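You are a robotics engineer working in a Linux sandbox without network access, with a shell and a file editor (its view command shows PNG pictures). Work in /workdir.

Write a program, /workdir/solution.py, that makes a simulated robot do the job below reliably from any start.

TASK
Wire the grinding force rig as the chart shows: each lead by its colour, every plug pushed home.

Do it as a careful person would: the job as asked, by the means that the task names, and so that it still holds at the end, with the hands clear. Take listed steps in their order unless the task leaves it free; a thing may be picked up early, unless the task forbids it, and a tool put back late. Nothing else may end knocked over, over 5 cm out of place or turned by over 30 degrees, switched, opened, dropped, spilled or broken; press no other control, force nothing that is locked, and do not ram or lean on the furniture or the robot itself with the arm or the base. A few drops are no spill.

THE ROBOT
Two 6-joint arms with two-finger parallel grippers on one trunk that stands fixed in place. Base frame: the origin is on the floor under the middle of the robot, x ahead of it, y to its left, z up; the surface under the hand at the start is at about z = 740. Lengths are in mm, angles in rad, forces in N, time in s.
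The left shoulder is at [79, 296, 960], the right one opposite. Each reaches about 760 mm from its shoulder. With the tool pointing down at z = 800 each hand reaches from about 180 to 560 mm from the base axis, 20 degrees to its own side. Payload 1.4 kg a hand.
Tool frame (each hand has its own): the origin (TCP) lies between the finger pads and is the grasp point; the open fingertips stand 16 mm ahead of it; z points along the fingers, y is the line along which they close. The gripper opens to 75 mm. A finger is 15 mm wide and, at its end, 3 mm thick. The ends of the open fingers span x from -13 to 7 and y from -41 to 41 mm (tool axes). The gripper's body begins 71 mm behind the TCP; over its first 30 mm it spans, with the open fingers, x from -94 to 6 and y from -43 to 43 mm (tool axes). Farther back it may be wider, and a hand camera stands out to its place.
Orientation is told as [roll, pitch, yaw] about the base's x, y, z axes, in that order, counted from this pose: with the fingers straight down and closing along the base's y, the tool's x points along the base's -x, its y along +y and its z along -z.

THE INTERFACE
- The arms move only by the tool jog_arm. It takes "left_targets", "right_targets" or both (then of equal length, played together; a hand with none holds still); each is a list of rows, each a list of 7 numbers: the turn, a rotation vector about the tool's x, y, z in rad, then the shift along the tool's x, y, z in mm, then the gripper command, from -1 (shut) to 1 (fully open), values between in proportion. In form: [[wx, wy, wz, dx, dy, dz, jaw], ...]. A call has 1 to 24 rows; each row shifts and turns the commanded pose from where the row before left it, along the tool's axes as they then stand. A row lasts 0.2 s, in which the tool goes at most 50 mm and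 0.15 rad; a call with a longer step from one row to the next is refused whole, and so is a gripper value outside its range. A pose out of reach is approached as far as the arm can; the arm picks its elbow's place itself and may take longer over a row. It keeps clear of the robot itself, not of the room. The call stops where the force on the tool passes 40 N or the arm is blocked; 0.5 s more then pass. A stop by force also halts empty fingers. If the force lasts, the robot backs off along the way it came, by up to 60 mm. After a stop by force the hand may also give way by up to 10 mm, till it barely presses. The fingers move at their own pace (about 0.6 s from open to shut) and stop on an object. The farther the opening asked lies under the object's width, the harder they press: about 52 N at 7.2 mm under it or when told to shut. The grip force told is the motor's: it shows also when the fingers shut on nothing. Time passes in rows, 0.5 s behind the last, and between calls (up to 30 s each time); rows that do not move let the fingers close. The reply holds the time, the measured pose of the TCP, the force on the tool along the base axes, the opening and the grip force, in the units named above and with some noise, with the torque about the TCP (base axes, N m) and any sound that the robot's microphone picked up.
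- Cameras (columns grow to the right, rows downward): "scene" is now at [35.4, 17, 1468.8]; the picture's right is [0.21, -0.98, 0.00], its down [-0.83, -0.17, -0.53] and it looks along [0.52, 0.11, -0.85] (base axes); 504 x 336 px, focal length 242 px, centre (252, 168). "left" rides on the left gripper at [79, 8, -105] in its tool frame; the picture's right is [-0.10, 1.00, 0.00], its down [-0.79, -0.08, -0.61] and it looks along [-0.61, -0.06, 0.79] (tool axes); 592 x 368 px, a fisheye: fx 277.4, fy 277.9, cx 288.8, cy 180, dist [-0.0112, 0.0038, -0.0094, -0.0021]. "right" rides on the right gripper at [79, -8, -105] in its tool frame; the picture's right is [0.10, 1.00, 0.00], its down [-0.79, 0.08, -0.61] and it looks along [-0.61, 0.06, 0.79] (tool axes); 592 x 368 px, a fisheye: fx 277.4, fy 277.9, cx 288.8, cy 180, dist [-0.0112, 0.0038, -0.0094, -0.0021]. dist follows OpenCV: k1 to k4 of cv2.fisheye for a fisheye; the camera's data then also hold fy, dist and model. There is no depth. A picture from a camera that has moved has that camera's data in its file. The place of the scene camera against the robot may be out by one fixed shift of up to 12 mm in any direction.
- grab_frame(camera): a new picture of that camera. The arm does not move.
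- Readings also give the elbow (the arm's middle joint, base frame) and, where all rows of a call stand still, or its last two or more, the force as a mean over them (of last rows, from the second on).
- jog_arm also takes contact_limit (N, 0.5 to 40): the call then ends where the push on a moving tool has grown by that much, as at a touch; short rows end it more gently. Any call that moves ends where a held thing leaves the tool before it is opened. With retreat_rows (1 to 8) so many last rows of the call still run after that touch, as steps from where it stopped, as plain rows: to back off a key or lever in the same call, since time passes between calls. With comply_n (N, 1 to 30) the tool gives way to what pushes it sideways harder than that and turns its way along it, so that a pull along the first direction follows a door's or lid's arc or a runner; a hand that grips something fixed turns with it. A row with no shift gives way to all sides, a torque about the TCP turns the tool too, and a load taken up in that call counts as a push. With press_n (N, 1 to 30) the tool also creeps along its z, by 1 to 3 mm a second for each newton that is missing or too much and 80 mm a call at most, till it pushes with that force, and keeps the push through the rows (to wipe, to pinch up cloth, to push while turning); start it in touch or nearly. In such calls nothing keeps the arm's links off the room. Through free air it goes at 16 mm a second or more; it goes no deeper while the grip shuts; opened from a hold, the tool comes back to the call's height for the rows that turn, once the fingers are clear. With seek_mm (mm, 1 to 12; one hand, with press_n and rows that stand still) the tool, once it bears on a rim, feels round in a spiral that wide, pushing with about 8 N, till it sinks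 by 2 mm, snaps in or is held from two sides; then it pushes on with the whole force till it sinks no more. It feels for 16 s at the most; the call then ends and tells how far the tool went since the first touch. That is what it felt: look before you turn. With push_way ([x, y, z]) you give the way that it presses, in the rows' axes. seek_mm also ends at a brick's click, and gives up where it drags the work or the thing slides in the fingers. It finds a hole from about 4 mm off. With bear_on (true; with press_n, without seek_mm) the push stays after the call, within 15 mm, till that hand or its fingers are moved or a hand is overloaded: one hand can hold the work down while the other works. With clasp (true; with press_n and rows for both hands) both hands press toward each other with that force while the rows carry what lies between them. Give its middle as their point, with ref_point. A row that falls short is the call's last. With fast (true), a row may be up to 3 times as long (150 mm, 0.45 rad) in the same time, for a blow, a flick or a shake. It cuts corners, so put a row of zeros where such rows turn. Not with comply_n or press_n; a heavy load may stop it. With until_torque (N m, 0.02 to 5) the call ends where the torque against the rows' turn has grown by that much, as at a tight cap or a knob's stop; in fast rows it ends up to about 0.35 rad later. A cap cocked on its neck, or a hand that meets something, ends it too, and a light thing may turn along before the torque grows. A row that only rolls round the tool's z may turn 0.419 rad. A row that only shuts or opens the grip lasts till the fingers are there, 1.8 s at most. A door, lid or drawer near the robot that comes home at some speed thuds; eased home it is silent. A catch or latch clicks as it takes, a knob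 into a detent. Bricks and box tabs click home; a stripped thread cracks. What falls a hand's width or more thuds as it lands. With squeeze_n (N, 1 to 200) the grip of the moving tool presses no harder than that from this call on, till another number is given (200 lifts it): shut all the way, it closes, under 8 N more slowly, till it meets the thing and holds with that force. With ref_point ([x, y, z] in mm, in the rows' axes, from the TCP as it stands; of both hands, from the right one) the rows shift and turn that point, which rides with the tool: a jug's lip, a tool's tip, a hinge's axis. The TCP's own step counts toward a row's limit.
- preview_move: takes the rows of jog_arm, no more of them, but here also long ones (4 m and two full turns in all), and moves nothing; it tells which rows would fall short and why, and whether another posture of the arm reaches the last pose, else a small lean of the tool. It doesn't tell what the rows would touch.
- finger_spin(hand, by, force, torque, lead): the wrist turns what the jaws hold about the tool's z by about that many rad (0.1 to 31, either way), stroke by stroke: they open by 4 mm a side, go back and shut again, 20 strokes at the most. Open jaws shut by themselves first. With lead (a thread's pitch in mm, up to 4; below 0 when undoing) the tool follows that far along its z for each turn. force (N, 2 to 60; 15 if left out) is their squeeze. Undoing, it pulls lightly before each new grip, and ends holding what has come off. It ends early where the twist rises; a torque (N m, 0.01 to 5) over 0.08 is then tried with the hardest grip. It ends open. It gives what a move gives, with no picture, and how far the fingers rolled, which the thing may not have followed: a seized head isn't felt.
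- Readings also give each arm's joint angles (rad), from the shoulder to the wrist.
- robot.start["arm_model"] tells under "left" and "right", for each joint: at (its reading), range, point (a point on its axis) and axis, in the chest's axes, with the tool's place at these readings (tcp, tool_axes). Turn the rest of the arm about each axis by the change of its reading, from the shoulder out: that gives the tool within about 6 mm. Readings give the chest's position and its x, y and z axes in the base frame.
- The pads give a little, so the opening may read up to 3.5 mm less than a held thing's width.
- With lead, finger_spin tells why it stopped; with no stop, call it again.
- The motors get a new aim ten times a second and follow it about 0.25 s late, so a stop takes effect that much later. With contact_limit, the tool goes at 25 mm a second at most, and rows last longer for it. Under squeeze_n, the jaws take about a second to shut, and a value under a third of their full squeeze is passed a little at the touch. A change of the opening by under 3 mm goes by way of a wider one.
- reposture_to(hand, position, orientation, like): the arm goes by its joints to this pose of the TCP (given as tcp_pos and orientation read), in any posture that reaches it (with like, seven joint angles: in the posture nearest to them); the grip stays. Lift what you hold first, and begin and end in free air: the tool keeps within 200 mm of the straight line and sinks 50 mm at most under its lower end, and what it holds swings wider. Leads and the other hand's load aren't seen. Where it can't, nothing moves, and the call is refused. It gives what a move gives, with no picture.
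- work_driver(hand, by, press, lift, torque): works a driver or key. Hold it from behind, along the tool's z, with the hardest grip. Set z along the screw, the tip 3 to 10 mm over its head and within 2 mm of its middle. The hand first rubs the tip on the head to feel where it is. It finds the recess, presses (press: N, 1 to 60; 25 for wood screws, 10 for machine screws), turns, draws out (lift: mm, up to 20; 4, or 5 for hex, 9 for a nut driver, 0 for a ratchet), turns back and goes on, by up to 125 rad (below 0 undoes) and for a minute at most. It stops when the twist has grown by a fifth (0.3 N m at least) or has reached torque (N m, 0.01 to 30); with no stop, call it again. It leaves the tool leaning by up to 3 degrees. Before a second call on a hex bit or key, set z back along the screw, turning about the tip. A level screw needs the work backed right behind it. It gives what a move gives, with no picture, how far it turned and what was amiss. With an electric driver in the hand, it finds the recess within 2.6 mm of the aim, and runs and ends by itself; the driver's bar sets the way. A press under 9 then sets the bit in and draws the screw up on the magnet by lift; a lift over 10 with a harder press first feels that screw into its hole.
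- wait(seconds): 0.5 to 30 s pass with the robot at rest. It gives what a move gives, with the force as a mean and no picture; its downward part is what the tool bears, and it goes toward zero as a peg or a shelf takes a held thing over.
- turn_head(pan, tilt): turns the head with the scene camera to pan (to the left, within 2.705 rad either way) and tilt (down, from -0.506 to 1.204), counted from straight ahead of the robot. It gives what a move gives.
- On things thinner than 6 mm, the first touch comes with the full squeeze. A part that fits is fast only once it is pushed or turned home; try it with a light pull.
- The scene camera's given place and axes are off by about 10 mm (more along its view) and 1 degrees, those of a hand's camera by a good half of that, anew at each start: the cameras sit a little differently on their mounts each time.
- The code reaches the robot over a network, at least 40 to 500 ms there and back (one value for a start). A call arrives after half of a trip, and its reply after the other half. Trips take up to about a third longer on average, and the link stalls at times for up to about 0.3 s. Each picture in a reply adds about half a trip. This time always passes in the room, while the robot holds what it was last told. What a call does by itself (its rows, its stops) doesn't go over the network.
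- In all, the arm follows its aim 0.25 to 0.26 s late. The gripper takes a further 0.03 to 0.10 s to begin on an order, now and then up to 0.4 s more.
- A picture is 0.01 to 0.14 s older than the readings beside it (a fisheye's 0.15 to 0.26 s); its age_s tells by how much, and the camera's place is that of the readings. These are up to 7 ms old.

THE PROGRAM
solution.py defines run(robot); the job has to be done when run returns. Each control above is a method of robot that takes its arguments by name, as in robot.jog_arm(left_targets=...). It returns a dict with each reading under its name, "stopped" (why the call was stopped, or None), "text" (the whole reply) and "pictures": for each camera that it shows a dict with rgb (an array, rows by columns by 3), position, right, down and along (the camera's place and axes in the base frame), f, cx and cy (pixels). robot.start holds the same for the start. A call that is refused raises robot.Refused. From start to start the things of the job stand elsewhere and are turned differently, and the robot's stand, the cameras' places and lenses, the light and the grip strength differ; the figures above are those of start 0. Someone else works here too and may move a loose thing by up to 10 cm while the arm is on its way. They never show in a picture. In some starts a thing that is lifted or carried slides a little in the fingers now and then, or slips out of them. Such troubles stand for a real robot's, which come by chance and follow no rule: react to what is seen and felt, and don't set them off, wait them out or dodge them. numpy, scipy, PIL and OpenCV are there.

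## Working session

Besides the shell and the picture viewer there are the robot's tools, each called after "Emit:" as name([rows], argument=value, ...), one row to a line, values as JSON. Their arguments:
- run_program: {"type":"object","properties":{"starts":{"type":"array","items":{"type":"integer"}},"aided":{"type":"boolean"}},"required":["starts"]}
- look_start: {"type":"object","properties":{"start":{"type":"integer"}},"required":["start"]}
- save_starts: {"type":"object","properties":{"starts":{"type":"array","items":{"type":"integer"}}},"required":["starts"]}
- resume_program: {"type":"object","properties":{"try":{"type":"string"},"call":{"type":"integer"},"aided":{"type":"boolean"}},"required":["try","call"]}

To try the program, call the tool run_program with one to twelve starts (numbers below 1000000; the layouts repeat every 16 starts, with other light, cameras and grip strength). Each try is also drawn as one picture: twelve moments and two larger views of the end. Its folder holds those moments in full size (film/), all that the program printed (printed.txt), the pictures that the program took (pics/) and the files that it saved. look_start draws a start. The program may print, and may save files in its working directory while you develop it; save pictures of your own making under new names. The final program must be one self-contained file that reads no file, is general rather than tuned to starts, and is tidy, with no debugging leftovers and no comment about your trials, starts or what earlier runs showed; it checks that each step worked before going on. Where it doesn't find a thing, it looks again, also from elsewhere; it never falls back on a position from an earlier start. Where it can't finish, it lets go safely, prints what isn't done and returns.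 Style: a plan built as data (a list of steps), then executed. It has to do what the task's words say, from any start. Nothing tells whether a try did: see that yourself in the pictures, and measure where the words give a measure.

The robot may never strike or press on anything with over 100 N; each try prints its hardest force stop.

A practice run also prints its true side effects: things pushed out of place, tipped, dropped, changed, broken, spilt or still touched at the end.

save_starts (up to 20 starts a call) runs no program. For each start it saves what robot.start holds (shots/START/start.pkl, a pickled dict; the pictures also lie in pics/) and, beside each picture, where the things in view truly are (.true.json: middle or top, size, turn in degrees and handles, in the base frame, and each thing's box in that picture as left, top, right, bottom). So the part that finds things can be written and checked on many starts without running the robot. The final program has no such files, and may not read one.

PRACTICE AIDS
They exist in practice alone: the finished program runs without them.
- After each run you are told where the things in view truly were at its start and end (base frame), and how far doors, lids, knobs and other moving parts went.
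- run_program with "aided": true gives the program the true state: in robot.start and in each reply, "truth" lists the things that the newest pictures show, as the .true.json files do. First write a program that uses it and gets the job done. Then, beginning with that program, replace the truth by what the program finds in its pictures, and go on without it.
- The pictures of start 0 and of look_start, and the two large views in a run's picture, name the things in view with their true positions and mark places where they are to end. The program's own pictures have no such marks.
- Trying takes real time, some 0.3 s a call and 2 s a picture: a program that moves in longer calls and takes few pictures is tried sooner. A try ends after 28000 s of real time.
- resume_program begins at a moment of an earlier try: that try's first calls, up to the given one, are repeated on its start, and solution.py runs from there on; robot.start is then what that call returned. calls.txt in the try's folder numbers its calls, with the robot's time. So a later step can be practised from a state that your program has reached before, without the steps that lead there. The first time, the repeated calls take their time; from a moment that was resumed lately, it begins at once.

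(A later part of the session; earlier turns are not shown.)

```bash
cd /workdir && cat src/p0_head.py src/p1_arm.py src/p2_view.py
```

```text
"""Wire the grinding force rig as its chart shows.

Lengths are in mm, angles in rad, forces in N, all in the robot's base frame.
"""
from collections import namedtuple

import cv2
import numpy as np
from scipy.optimize import least_squares, minimize
from scipy.spatial.transform import Rotation

UP = np.array([0.0, 0.0, 1.0])
TABLE = 740.0

# The rig from left to right: box size, and each socket's place to the right of the front's middle.
Box = namedtuple("Box", "width depth height sockets")
RIG = {
    "force plate": Box(170, 110, 99, {"X": -45, "Y": 0, "Z": 45}),
    "amplifier": Box(220, 180, 85, {"A": -80, "B": -35, "C": 10, "OUT": 80}),
    "logger": Box(150, 120, 85, {"FORCE": -35, "HEAT": 35}),
    "heat probe": Box(90, 90, 70, {"OUT": 0}),
}
SOCKET_Z = TABLE + 40


class Trouble(Exception):
    """A step did not work."""


# ---------------------------------------------------------------- geometry

def unit(v):
    return v / (np.linalg.norm(v, axis=-1, keepdims=True) + 1e-12)


def wrap(angle):
    return (angle + np.pi) % (2 * np.pi) - np.pi


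def heading(yaw):
    return np.array([np.cos(yaw), np.sin(yaw), 0.0])


def rightward(yaw):
    return heading(yaw - np.pi / 2)


def turn(rotvec):
    return Rotation.from_rotvec(rotvec).as_matrix()


def turn_between(a, b):
    """Rotation vector, in the base frame, that takes orientation a to b."""
    return Rotation.from_matrix(b @ a.T).as_rotvec()


FINGERS_DOWN = np.diag([-1.0, 1.0, -1.0])


def attitude(yaw, pitch=0.0, roll=0.0):
    """Tool axes: fingers swung forward by pitch, rolled about the heading, facing yaw."""
    return Rotation.from_euler("yxz", [-pitch, roll, yaw]).as_matrix() @ FINGERS_DOWN


# ---------------------------------------------------------------- arms

# Sections of a finger along the tool's z: (z, x of its front edge, thickness); its rear edge is at x = 5.5.
FINGER = ((16, -4.5, 2.5), (-4, -32, 5.9), (-45, -62, 32))
JOINTS = [0, 1, 3, 4, 5, 6]
STIFFNESS = np.array([80.0, 80.0, 80.0, 10.0, 10.0, 10.0])  # N m / rad
DEAD_BAND = np.array([4, 11, 10, 7, 4, 7]) / 1000           # rad lost to friction
# What the readings leave out, with usual values and their spread: each joint's offset, sag (rad / N m)
# and backlash; the camera's shift and turn on its mount; the arm's height.
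OFFSET, SAG, BACKLASH = slice(0, 6), slice(6, 12), slice(12, 18)
MOUNT_SHIFT, MOUNT_TURN, HEIGHT = slice(18, 21), slice(21, 24), 24
ERROR_USUAL = np.r_[np.zeros(6), 0.05 / STIFFNESS, np.array([1.5, 0.4, 0.4, 1.2, 1.2, 1.3]) / 1000, np.zeros(6), 4.8]
ERROR_SPREAD = np.r_[np.repeat([0.01, 0.05], 3), 0.015 / STIFFNESS, np.full(6, 0.0006), np.repeat([6, 0.012], 3), 1.5]


class Chain:
    """Kinematics of one arm; forward() also takes stacks of joint vectors."""

    def __init__(self, start, side):
        model, chest = start["arm_model"][side], np.array(start["chest position"])
        self.home = np.array(model["at"])[JOINTS]
        self.limits = np.array(model["range"])[JOINTS]
        self.points = np.array(model["point"])[JOINTS] + chest
        self.axes = unit(np.array(model["axis"])[JOINTS])
        self.cross = np.array([np.cross(np.eye(3), axis) for axis in self.axes])
        self.tcp = np.array(model["tcp"]) + chest
        self.tool = Rotation.from_matrix(np.array(model["tool_axes"]).T).as_matrix()

    def forward(self, q):
        """TCP, tool axes, and each joint's axis and point."""
        angle = (q - self.home)[..., None, None]
        turns = np.eye(3) + np.sin(angle) * self.cross + (1 - np.cos(angle)) * (self.cross @ self.cross)
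        rot = np.broadcast_to(np.eye(3), turns.shape[:-3] + (3, 3))
        shift, axes, points = 0.0, [], []
        for j in range(6):
            axes.append(rot @ self.axes[j])
            points.append(rot @ self.points[j] + shift)
            rot = rot @ turns[..., j, :, :]
            shift = points[-1] - rot @ self.points[j]
        return rot @ self.tcp + shift, rot @ self.tool, np.stack(axes, -2), np.stack(points, -2)

    def weight_torque(self, q):
        """Rough torque (N m) of the links' weight on each joint."""
        tcp, rot, axes, points = self.forward(q)
        masses = [(1, 1.0, points[..., 2, :]), (2, 1.0, points[..., 3, :]),
                  (5, 1.0, tcp + rot @ np.array([-40.0, 0.0, -120.0]))]
        torque = 0.0
        for last_joint, kg, centre in masses:
            moment = np.cross(centre[..., None, :] - points, -0.00981 * kg * UP)
            torque = torque + (moment * axes).sum(-1) * (np.arange(6) <= last_joint)
        return torque

    def inverse(self, p, rot, q):
        """Joints near q for this pose, and how far (mm) they miss it."""
        weight = np.repeat([1.0, 200.0], 3)
        for _ in range(40):
            at, now, axes, points = self.forward(q)
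            error = np.r_[p - at, turn_between(now, rot)] * weight
            if np.linalg.norm(error) < 0.005:
                break
            jac = np.hstack([np.cross(axes, at - points), axes]).T * weight[:, None]
            step = np.linalg.solve(jac.T @ jac + 10 * np.eye(6), jac.T @ error)
            q = np.clip(q + step * min(1.0, 0.4 / (abs(step).max() + 1e-9)), *self.limits.T)
        return q, np.linalg.norm(error)


class Arm:
    """One arm, moved in true coordinates by way of its calibrated errors."""

    def __init__(self, robot, side):
        self.robot, self.side = robot, side
        self.chain = Chain(robot.start, side)
        self.sign = 1 if side == "left" else -1
        # Joint offsets turn the hand, but hardly shift it in the middle of its workspace.
        self.middle = np.array([420.0, self.sign * 280, 820])
        self.middle_q = self.chain.inverse(self.middle, FINGERS_DOWN, self.chain.home)[0]
        self.errors = ERROR_USUAL.copy()
        self.opening = 75.0
        self.q, self.slack = self.chain.home, np.zeros(6)
        self.take_reply(robot.start)
        self.command = self.reading
        picture = robot.start["pictures"][side]
        p, rot = self.reading
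        self.mount = rot.T @ (picture["position"] - p), rot.T @ camera_axes(picture)

    def take_reply(self, reply):
        self.reply = reply
        rot = Rotation.from_euler("xyz", reply[self.side + "_orientation"]).as_matrix() @ FINGERS_DOWN
        self.reading = np.array(reply[self.side + "_tcp_pos"]), rot
        self.pass_through(self.chain.inverse(*self.reading, np.array(reply[self.side + "_joint angles"])[JOINTS])[0])
        self.width = reply[self.side + "_width"]

    def pass_through(self, q):
        """Note that the motors have turned to q, and which way their backlash is taken up (-1 to 1)."""
        self.slack = np.clip(self.slack + (q - self.q) / 0.0015, -1, 1)
        self.q = q

    def bend(self, q, slack, errors):
        return errors[OFFSET] + errors[SAG] * self.chain.weight_torque(q) - errors[BACKLASH] * slack

    def shift(self, errors):
        return self.middle - self.chain.forward(self.middle_q + errors[OFFSET])[0] + errors[HEIGHT] * UP

    def tool_pose(self, q, slack, errors):
        p, rot = self.chain.forward(q + self.bend(q, slack, errors))[:2]
        return p + self.shift(errors), rot

    def camera_mount(self, errors):
        return self.mount[0] + errors[MOUNT_SHIFT], self.mount[1] @ turn(errors[MOUNT_TURN])

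    def camera_pose(self, q, slack, errors):
        p, rot = self.tool_pose(q, slack, errors)
        place, axes = self.camera_mount(errors)
        return p + rot @ place, rot @ axes

    @property
    def pose(self):
        return self.tool_pose(self.q, self.slack, self.errors)

    def where(self, point):
        p, rot = self.pose
        return p + rot @ point

    def solve(self, p, rot, slack=0.0):
        """Joint readings at which the tool truly has this pose, or None if out of reach."""
        bent, miss = self.chain.inverse(p - self.shift(self.errors), rot, self.chain.home)
        q = bent
        for _ in range(3):
            q = bent - self.bend(q, slack, self.errors)
        low, high = self.chain.limits.T
        return q if miss < 0.5 and (q > low + 0.06).all() and (q < high - 0.06).all() else None

    def aim(self, p, rot, slack=0.0):
        q = self.solve(p, rot, slack)
        if q is None:
            raise Trouble(f"the {self.side} arm does not reach {np.round(p)}")
        return q

    def lead_for(self, q, force, point):
        """How far the soft joints' aim has to lead for a force at a point of the tool."""
        p, rot, axes, points = self.chain.forward(q)
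        return np.cross(axes, p + rot @ point - points) @ force / 1000 / STIFFNESS

    def play(self, poses, **options):
        """Send poses of the motors' own frame as rows; return why the call stopped, if it did."""
        rows, (p0, rot0) = [], self.command
        jaw = float(np.clip(self.opening / 37.5 - 1, -1, 1))
        for p, rot in poses:
            rows.append([*map(float, rot0.T @ turn_between(rot0, rot)), *map(float, rot0.T @ (p - p0)), jaw])
            p0, rot0 = p, rot
        for first in range(0, len(rows), 24):
            self.take_reply(self.robot.jog_arm(**{self.side + "_targets": rows[first:first + 24]}, **options))
            if self.reply["stopped"]:
                self.command = self.reading
                return self.reply["stopped"]
        self.command = p0, rot0
        return None

    def follow(self, targets, step=35.0, rest=0, **options):
        """Move straight from one joint target's pose to the next."""
        poses = [self.command]
        for q in targets:
            (p0, rot0), (p, rot) = poses[-1], self.chain.forward(q)[:2]
            spin = turn_between(rot0, rot)
            rows = int(max(np.linalg.norm(p - p0) / step, np.linalg.norm(spin) / 0.14)) + 1
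            poses += [(p0 + (p - p0) * k / rows, turn(spin * k / rows) @ rot0) for k in range(1, rows + 1)]
        for q in targets[:-1]:
            self.pass_through(q)
        return self.play(poses[1:] + poses[-1:] * rest, **options)

    def go(self, *poses, rest=1, step=35.0):
        stopped = self.follow([self.aim(*pose) for pose in poses], step, rest)
        if stopped:
            raise Trouble(f"the {self.side} arm was stopped: {stopped}")

    def trace(self, targets):
        """One row for each joint target."""
        return self.play([self.chain.forward(q)[:2] for q in targets])

    def settle(self, pose, way, point, tolerance):
        """Come to rest at a pose from one side, in spite of friction.

        The same short stroke is repeated until the lead that each joint needs is known.
        Returns that lead and each joint's sense of turning; both hold for going on along the way.
        """
        p, rot = pose
        sense = np.sign(self.aim(p + 5 * way, rot) - self.aim(p, rot))
        goal, start = self.aim(p, rot, sense), self.aim(p - 6 * way, rot, sense)
        lead = 0.9 * sense * DEAD_BAND
        self.go((p - 6 * way, rot), rest=0)
        for _ in range(4):
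            wound = start + lead - 2.4 * sense * DEAD_BAND
            if self.trace([wound, wound, *np.linspace(start, goal, 4) + lead]):
                raise Trouble(f"the {self.side} arm met something: {self.reply['stopped']}")
            self.slack = sense
            lead = lead + goal - self.q
            off = self.where(point) - p - rot @ point
            print('      settle', off, (goal - self.q) * 1000) #D
            if np.linalg.norm(off - 0.7 * (off @ way) * way) < tolerance:
                break
        return lead, sense

    def set_opening(self, opening):
        self.opening = opening
        self.play([self.command] * 2)

    def look(self):
        picture = self.robot.grab_frame(camera=self.side)["pictures"][self.side]
        rot = camera_axes(picture) @ self.mount[1].T
        q = self.chain.inverse(picture["position"] - rot @ self.mount[0], rot, self.q)[0]
        return View(picture, self, q, self.slack)


# ---------------------------------------------------------------- cameras

def camera_axes(picture):
    return Rotation.from_matrix(np.array([picture[k] for k in ("right", "down", "along")]).T).as_matrix()


def white_balanced(rgb):
    """The picture without its colour cast, taking the bench and the wall for grey."""
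    pixels = rgb[::3, ::3].reshape(-1, 3)
    pixels = pixels[(pixels.min(1) > 35) & (pixels.max(1) < 235) & (pixels.max(1) < 1.5 * pixels.min(1))]
    if not len(pixels):
        return rgb
    return rgb / np.median(pixels / pixels.mean(1, keepdims=True), 0)


class View:
    """A picture with its lens and, for a hand camera, the joints that it was taken at."""

    def __init__(self, picture, arm=None, q=None, slack=None):
        self.rgb = white_balanced(np.asarray(picture["rgb"], np.float32))
        self.focal = np.array([picture["f"], picture.get("fy", picture["f"])])
        self.centre = np.array([picture["cx"], picture["cy"]])
        self.dist = picture.get("dist")
        self.arm, self.q, self.slack = arm, q, slack
        self.place, self.axes = np.array(picture["position"], float), camera_axes(picture)
        self.opening = arm.width if arm else None
        self.update()

    def update(self):
        if self.arm:
            self.place, self.axes = self.arm.camera_pose(self.q, self.slack, self.arm.errors)

    def stretch(self, angle):
        return 1 + sum(k * angle ** (2 * n + 2) for n, k in enumerate(self.dist))

    def lens(self, points):
        """Pixels of points given in the camera's own axes."""
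        if self.dist is None:
            return points[..., :2] / points[..., 2:] * self.focal + self.centre
        side = np.linalg.norm(points[..., :2], axis=-1, keepdims=True) + 1e-9
        angle = np.minimum(np.arctan2(side, points[..., 2:]), 1.4)
        return points[..., :2] / side * angle * self.stretch(angle) * self.focal + self.centre

    def pixels(self, points):
        return self.lens((points - self.place) @ self.axes)

    def rays(self, pixels):
        """Unit directions of pixels in the base frame."""
        xy = (pixels - self.centre) / self.focal
        if self.dist is None:
            return unit(np.concatenate([xy, np.ones_like(xy[..., :1])], -1)) @ self.axes.T
        angle = bent = np.linalg.norm(xy, axis=-1, keepdims=True)
        for _ in range(8):
            angle = bent / self.stretch(angle)
        return np.concatenate([unit(xy) * np.sin(angle), np.cos(angle)], -1) @ self.axes.T

    def on_plane(self, pixels, point, normal):
        rays = self.rays(pixels)
        return self.place + rays * ((point - self.place) @ normal / (rays @ normal))[..., None]

    def shows(self, points, margin=4):
        pixels = self.pixels(points)
        inside = ((pixels > margin) & (pixels < np.array(self.rgb.shape[1::-1]) - 1 - margin)).all(-1)
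        return inside & (unit(points - self.place) @ self.axes[:, 2] > 0.55)

    def sample(self, points, image=None):
        """The picture's (or a same-sized image's) values at a two-dimensional array of points."""
        pixels = self.pixels(points).astype(np.float32)
        return cv2.remap(self.rgb if image is None else image, pixels[..., 0], pixels[..., 1], cv2.INTER_LINEAR)


def plane_grid(origin, across, down, columns, rows):
    return origin + columns[None, :, None] * across + rows[:, None, None] * down


def outline(pixels, corner, shape, fine=4):
    """Soft mask of the pixels' convex hull, in a window of this shape that begins at corner."""
    mask = np.zeros((shape[0] * fine, shape[1] * fine), np.uint8)
    hull = cv2.convexHull(np.round(((pixels - corner + 0.5) * fine - 0.5) * 16).astype(np.int32))
    cv2.fillConvexPoly(mask, hull, 255, cv2.LINE_8, 4)
    return cv2.resize(mask, shape[::-1], interpolation=cv2.INTER_AREA).astype(np.float32) / 255


def peak(scores):
    """Column and row of the highest score, to a fraction of a step."""
    row, column = np.clip(np.unravel_index(scores.argmax(), scores.shape), 1, np.array(scores.shape) - 2)

    def vertex(a, b, c):
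        return np.clip((a - c) / (2 * (a - 2 * b + c) - 1e-9), -1, 1)

    return np.array([column + vertex(*scores[row, column - 1:column + 2]),
                     row + vertex(*scores[row - 1:row + 2, column])])
```

```bash
cd /workdir && cat src/p3_rings.py src/p4_rig.py
```

```text
# ---------------------------------------------------------------- finding sockets

Ring = namedtuple("Ring", "pixel device")
CIRCLE = np.linspace(0, 2 * np.pi, 12, endpoint=False)


def ring_colours(view, centres, yaw, scale=1.0):
    """Colours of the hole, the brass and the panel round each centre, on an upright panel facing yaw."""
    spokes = np.cos(CIRCLE)[:, None] * rightward(yaw) + np.sin(CIRCLE)[:, None] * UP
    radii = np.array([0.7, 1.8, 5.5, 6.5, 7.5, 10.8, 12.0]) * scale
    colours = view.sample(centres[:, None] + (radii[:, None, None] * spokes).reshape(-1, 3))
    colours = colours.reshape(len(centres), len(radii), len(CIRCLE), 3) + 4
    return colours[:, :2].mean((1, 2)), colours[:, 2:5].mean(1), colours[:, 5:].mean(1)


def brassiness(colour):
    red, green, blue = np.moveaxis(colour, -1, 0)
    return np.minimum(red, 2.6 * green - 0.8 * red) - blue


def ring_score(hole, brass, panel):
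    """High for a dark hole in a whole, even ring of brass that stands out from its panel."""
    level = brass[..., 0].mean(1)
    whole = np.sort(brassiness(brass), 1)[:, :4].mean(1) / level
    dark = (np.sort(brass[..., 0], 1)[:, :4].mean(1) - hole[:, 0]) / level
    apart = np.median(brassiness(brass) - brassiness(panel), 1) / level
    return np.minimum(np.minimum(whole, 1.3 * dark), 1.3 * apart)


def device_of(view, point, yaw):
    """Which device a ring belongs to, by the colour of the panel beside it."""
    beside = plane_grid(point, rightward(yaw), -UP, np.array([-22, -19, -16, 16, 19, 22]), np.arange(-4, 13, 4))
    red, _, blue = np.median(view.sample(beside), (0, 1)) + 4
    brass = ring_colours(view, point[None], yaw)[1][..., 0].mean()
    if red > 2.0 * blue:
        return "heat probe"
    if blue > 1.35 * red:
        return "amplifier"
    return "force plate" if blue > 0.72 * brass else "logger"


def ring_middle(view, point, yaw, radius=9.5):
    """Pixel of the exact middle of the ring seen about at a point: where it is most symmetric."""
    steps = np.arange(-14, 14.01, 0.5)
    patch = view.sample(plane_grid(point, rightward(yaw), -UP, steps, steps))
    patch = cv2.GaussianBlur(np.dstack([patch[..., 0], 1.5 * brassiness(patch)]), (0, 0), 1.0)
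    y, x = np.mgrid[-19:20, -19:20]
    inside = np.hypot(x, y) <= 2 * radius

    def lopsided(shift):
        part = [cv2.getRectSubPix(patch[..., c], (39, 39), (28 + shift[0], 28 + shift[1])) for c in (0, 1)]
        part = np.dstack(part)
        return ((part - part[::-1, ::-1])[inside] ** 2).mean()

    shift = minimize(lopsided, [0, 0], method="Nelder-Mead", bounds=[(-5, 5)] * 2,
                     options={"initial_simplex": [[0, 0], [1, 0], [0, 1]], "xatol": 0.03, "fatol": 1e9}).x / 2
    return view.pixels(point + shift[0] * rightward(yaw) - shift[1] * UP)


def find_rings(view):
    """Every free socket that a hand camera's picture shows."""
    red = np.log(view.rgb[..., 0] + 12)
    spots = []
    for size in (1.3, 2.2, 3.6):
        dip = cv2.GaussianBlur(red, (0, 0), 2 * size) - cv2.GaussianBlur(red, (0, 0), size)
        spots.append(np.argwhere((dip > 0.025) & (dip == cv2.dilate(dip, np.ones((5, 5)))))[:, ::-1])
    spots = np.vstack(spots).astype(float)
    spots = spots[view.rays(spots)[:, 2] < -0.1]
    centres = view.on_plane(spots, SOCKET_Z * UP, UP)
    centres = centres[np.linalg.norm(centres - view.place, axis=1) < 480]
    if not len(centres):
        return []
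    yaws = (-0.4, 0.0, 0.4)
    scores = np.array([np.max([ring_score(*ring_colours(view, centres, yaw, scale)) for scale in (0.86, 1, 1.16)], 0)
                       for yaw in yaws])
    rings, taken = [], []
    for k in np.argsort(-scores.max(0)):
        if scores[:, k].max() < 0.17:
            break
        if all(np.linalg.norm(centres[k] - other) > 22 for other in taken):
            yaw = yaws[scores[:, k].argmax()]
            taken.append(centres[k])
            rings.append(Ring(ring_middle(view, centres[k], yaw), device_of(view, centres[k], yaw)))
    return rings


def find_fingertips(views):
    """Each open finger's tip: its place in the tool frame and its pixel, the same in all these views."""
    light = np.quantile([np.log(view.rgb.max(2) + 10) for view in views], 0.7, axis=0).astype(np.float32)
    place, axes = views[0].arm.mount
    tips, slack = [], 30
    for side in (-1, 1):
        wedge = np.array([[x, side * (37.5 + y), z] for z, front, thick in FINGER[:2]
                          for x in (5.5, front) for y in (0, thick)])
        pixels = views[0].lens((wedge - place) @ axes)
        left, top = np.round(pixels[0]).astype(int) - [15, 8]
        shape = cv2.GaussianBlur(outline(pixels, [left, top], (27, 31)), (0, 0), 0.9)
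        window = light[top - slack:top + 27 + slack, left - slack:left + 31 + slack]
        scores = cv2.matchTemplate(window, -shape, cv2.TM_CCOEFF_NORMED)
        if scores.max() > 0.8:
            tips.append((wedge[0], pixels[0] + peak(scores) - slack))
    return tips


# ---------------------------------------------------------------- the rig

Sighting = namedtuple("Sighting", "view device offsets pixels")


def on_front(pose, offsets):
    """Points at socket height on the front of a device whose front's middle is at pose = (x, y, yaw)."""
    return np.array([pose[0], pose[1], SOCKET_Z]) + np.multiply.outer(offsets, rightward(pose[2]))


def box_corners(pose, left, right, near, far, height):
    return np.array([[pose[0], pose[1], TABLE] + u * rightward(pose[2]) + v * heading(pose[2]) + w * UP
                     for u in (left, right) for v in (near, far) for w in (0, height)])


def hand_points(opening):
    """Points on the edges of the fingers, the gripper's body, the wrist and the camera, in the tool frame."""
    half = opening / 2
    sections = [(z, front, 5.5, half + thick) for z, front, thick in FINGER]
    sections += [(-60, -80, 5.5, max(half + 32, 46)), (-71, -94, 6, 46), (-101, -94, 6, 46), (-170, -80, -10, 35)]
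    table = np.array(sections)[::-1]
    points = []
    for z in np.r_[np.linspace(16, -101, 17), -135, -170]:
        front, rear, side = (np.interp(z, table[:, 0], table[:, k]) for k in (1, 2, 3))
        points += [[x, y, z] for x in np.linspace(front, rear, 5) for y in (-side, 0, side)]
    points += [[x, y, z] for x in (64, 96) for y in (-24, 0, 24) for z in (-125, -90)]
    return np.array(points)


class Rig:
    """Where the devices stand and what is plugged in; their sockets also calibrate the arms."""

    def __init__(self):
        self.poses = {}
        self.plugged = {}

    def socket(self, socket):
        device, label = socket
        return on_front(self.poses[device], RIG[device].sockets[label]), self.poses[device][2]

    def sightings(self, view):
        """The rings of this view, sorted to their sockets."""
        rings, found = find_rings(view), []
        for device, box in RIG.items():
            free = np.array([u for label, u in box.sockets.items() if (device, label) not in self.plugged], float)
            pixels = np.array([ring.pixel for ring in rings if ring.device == device])
            if not len(free) or not len(pixels):
                continue
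            spots = view.on_plane(pixels, SOCKET_Z * UP, UP)
            order = np.argsort(-spots[:, 1])
            gaps = np.linalg.norm(np.diff(spots[order], axis=0), axis=1)
            if len(pixels) == len(free) and (abs(gaps / np.diff(free) - 1) < 0.25).all():
                found.append(Sighting(view, device, free, pixels[order]))
            elif device in self.poses:
                expected = on_front(self.poses[device], free)
                spots = view.on_plane(pixels, expected[0], heading(self.poses[device][2]))
                apart = np.linalg.norm(expected[:, None] - spots, axis=2)
                near = apart.min(1) < 12
                if near.any():
                    found.append(Sighting(view, device, free[near], pixels[apart.argmin(1)[near]]))
        return found

    def place_roughly(self, seen):
        spots = seen.view.on_plane(seen.pixels, SOCKET_Z * UP, UP)
        yaw = self.poses[seen.device][2] if seen.device in self.poses else 0.0
        if len(spots) > 1:
            yaw = np.arctan2(*(spots[-1] - spots[0])[:2] * [1, -1])
        middle = spots.mean(0) - seen.offsets.mean() * rightward(yaw)
        self.poses[seen.device] = np.array([middle[0], middle[1], yaw])

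    def calibrate(self, arm, sightings, tips, devices):
        """Fit the arm's errors and the devices' poses to all sightings; return each one's misfit in pixels."""
        joints, slack = np.array([[seen.view.q, seen.view.slack] for seen in sightings]).transpose(1, 0, 2)
        which = np.concatenate([[k] * len(seen.offsets) for k, seen in enumerate(sightings)])
        pixels = np.vstack([seen.pixels for seen in sightings])
        lens, count = sightings[0].view.lens, len(ERROR_USUAL)
        start = np.array([self.poses[device] for device in devices])

        def unpack(x):
            poses = start + x[count:].reshape(-1, 3) * [50, 50, 0.5]
            return ERROR_USUAL + x[:count] * ERROR_SPREAD, dict(zip(devices, poses))

        def misfit(errors, poses):
            places, axes = arm.camera_pose(joints, slack, errors)
            points = np.vstack([on_front(poses[seen.device], seen.offsets) for seen in sightings])
            return lens(np.einsum("ni,nij->nj", points - places[which], axes[which])) - pixels

        def residuals(x, outlier):
            errors, poses = unpack(x)
            rings = misfit(errors, poses).ravel()
            place, axes = arm.camera_mount(errors)
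            fingers = [lens((point - place) @ axes) - pixel for point, pixel in tips]
            return np.r_[rings / 0.3 / (1 + (rings / outlier) ** 2) ** 0.33, np.ravel(fingers) / 0.3, x]

        x = np.r_[(arm.errors - ERROR_USUAL) / ERROR_SPREAD, np.zeros(start.size)]
        for outlier in (5.0, 0.8):
            x = least_squares(residuals, x, args=(outlier,), max_nfev=25, ftol=1e-4).x
        arm.errors, poses = unpack(x)
        self.poses.update(poses)
        for seen in sightings:
            seen.view.update()
        off = np.linalg.norm(misfit(arm.errors, poses), axis=1)
        return np.array([np.median(off[which == k]) for k in range(len(sightings))])

    def face_probe(self, views):
        """The heat probe has one socket only, so its orange outline has to tell which way it faces."""
        box, (x, y, _) = RIG["heat probe"], self.poses["heat probe"]
        yaws, scores = np.linspace(-0.8, 0.8, 65), 0.0
        for view in views:
            red, green, blue = np.moveaxis(view.rgb + 4, -1, 0)
            orange = (red > 2 * blue) & (red > 1.6 * green) & (green > 0.3 * red)
            hulls = [view.pixels(box_corners((x, y, yaw), -box.width / 2, box.width / 2, 0, box.depth, box.height))
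                     for yaw in yaws]
            scores += np.array([(outline(hull, 0, orange.shape, 2) * (orange - 0.3)).sum() for hull in hulls])
        self.poses["heat probe"][2] = yaws[scores.argmax()]

    def follow(self, seen):
        """Bring a device's pose up to date; return how much higher its rings appear than they should."""
        before = self.poses[seen.device].copy()

        def residuals(x, spread):
            spots = seen.view.on_plane(seen.pixels, on_front(x, 0.0), heading(x[2]))
            apart = spots - on_front(x, seen.offsets) - x[3] * UP
            return np.r_[apart.ravel() / 0.25, (x[:3] - before) / spread, x[3] / 0.7]

        fit = least_squares(residuals, np.r_[before, 0], args=(np.array([2.0, 2.0, 0.02]),))
        if fit.cost > 15:
            self.place_roughly(seen)
            fit = least_squares(residuals, np.r_[self.poses[seen.device], 0], args=(np.array([60.0, 60.0, 0.2]),))
        self.poses[seen.device] = fit.x[:3]
        if seen.device == "heat probe" and np.linalg.norm(fit.x[:2] - before[:2]) > 10:
            self.face_probe([seen.view])
        return fit.x[3]

    def solids(self, without=None):
        """Everything to keep clear of, as (pose, left, right, near, far, height)."""
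        solids = [(pose, -RIG[name].width / 2, RIG[name].width / 2, 0, RIG[name].depth, RIG[name].height)
                  for name, pose in self.poses.items()]
        if "heat probe" in self.poses:
            solids.append((self.poses["heat probe"], -45, 45, 30, 60, 127))
        for device, label in self.plugged:
            if (device, label) != without:
                offset = RIG[device].sockets[label]
                solids.append((self.poses[device], offset - 7, offset + 7, -48, 0, 47))
        return solids

    def distance(self, points, without=None):
        """How far each point is from the nearest solid; below zero inside."""
        nearest = np.full(points.shape[:-1], 1000.0)
        for pose, left, right, near, far, height in self.solids(without):
            local = points - [pose[0], pose[1], TABLE]
            u, v = local @ rightward(pose[2]), local @ heading(pose[2])
            out = np.stack([np.maximum(left - u, u - right), np.maximum(near - v, v - far), local[..., 2] - height], -1)
            nearest = np.minimum(nearest, np.linalg.norm(np.maximum(out, 0), axis=-1) + np.minimum(out.max(-1), 0))
        return nearest

    def hidden(self, view):
        """Mask of the pixels that the solids cover."""
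        mask = np.zeros(view.rgb.shape[:2], np.float32)
        shares = np.linspace(0, 1, 5)[:, None, None, None]
        for solid in self.solids():
            corners = box_corners(*solid)
            points = (corners * shares + corners[:, None] * (1 - shares)).reshape(-1, 3)
            points = points[unit(points - view.place) @ view.axes[:, 2] > 0.2]
            if len(points) > 2:
                cv2.fillConvexPoly(mask, cv2.convexHull(np.round(view.pixels(points)).astype(np.int32)), 1.0)
        return mask
```

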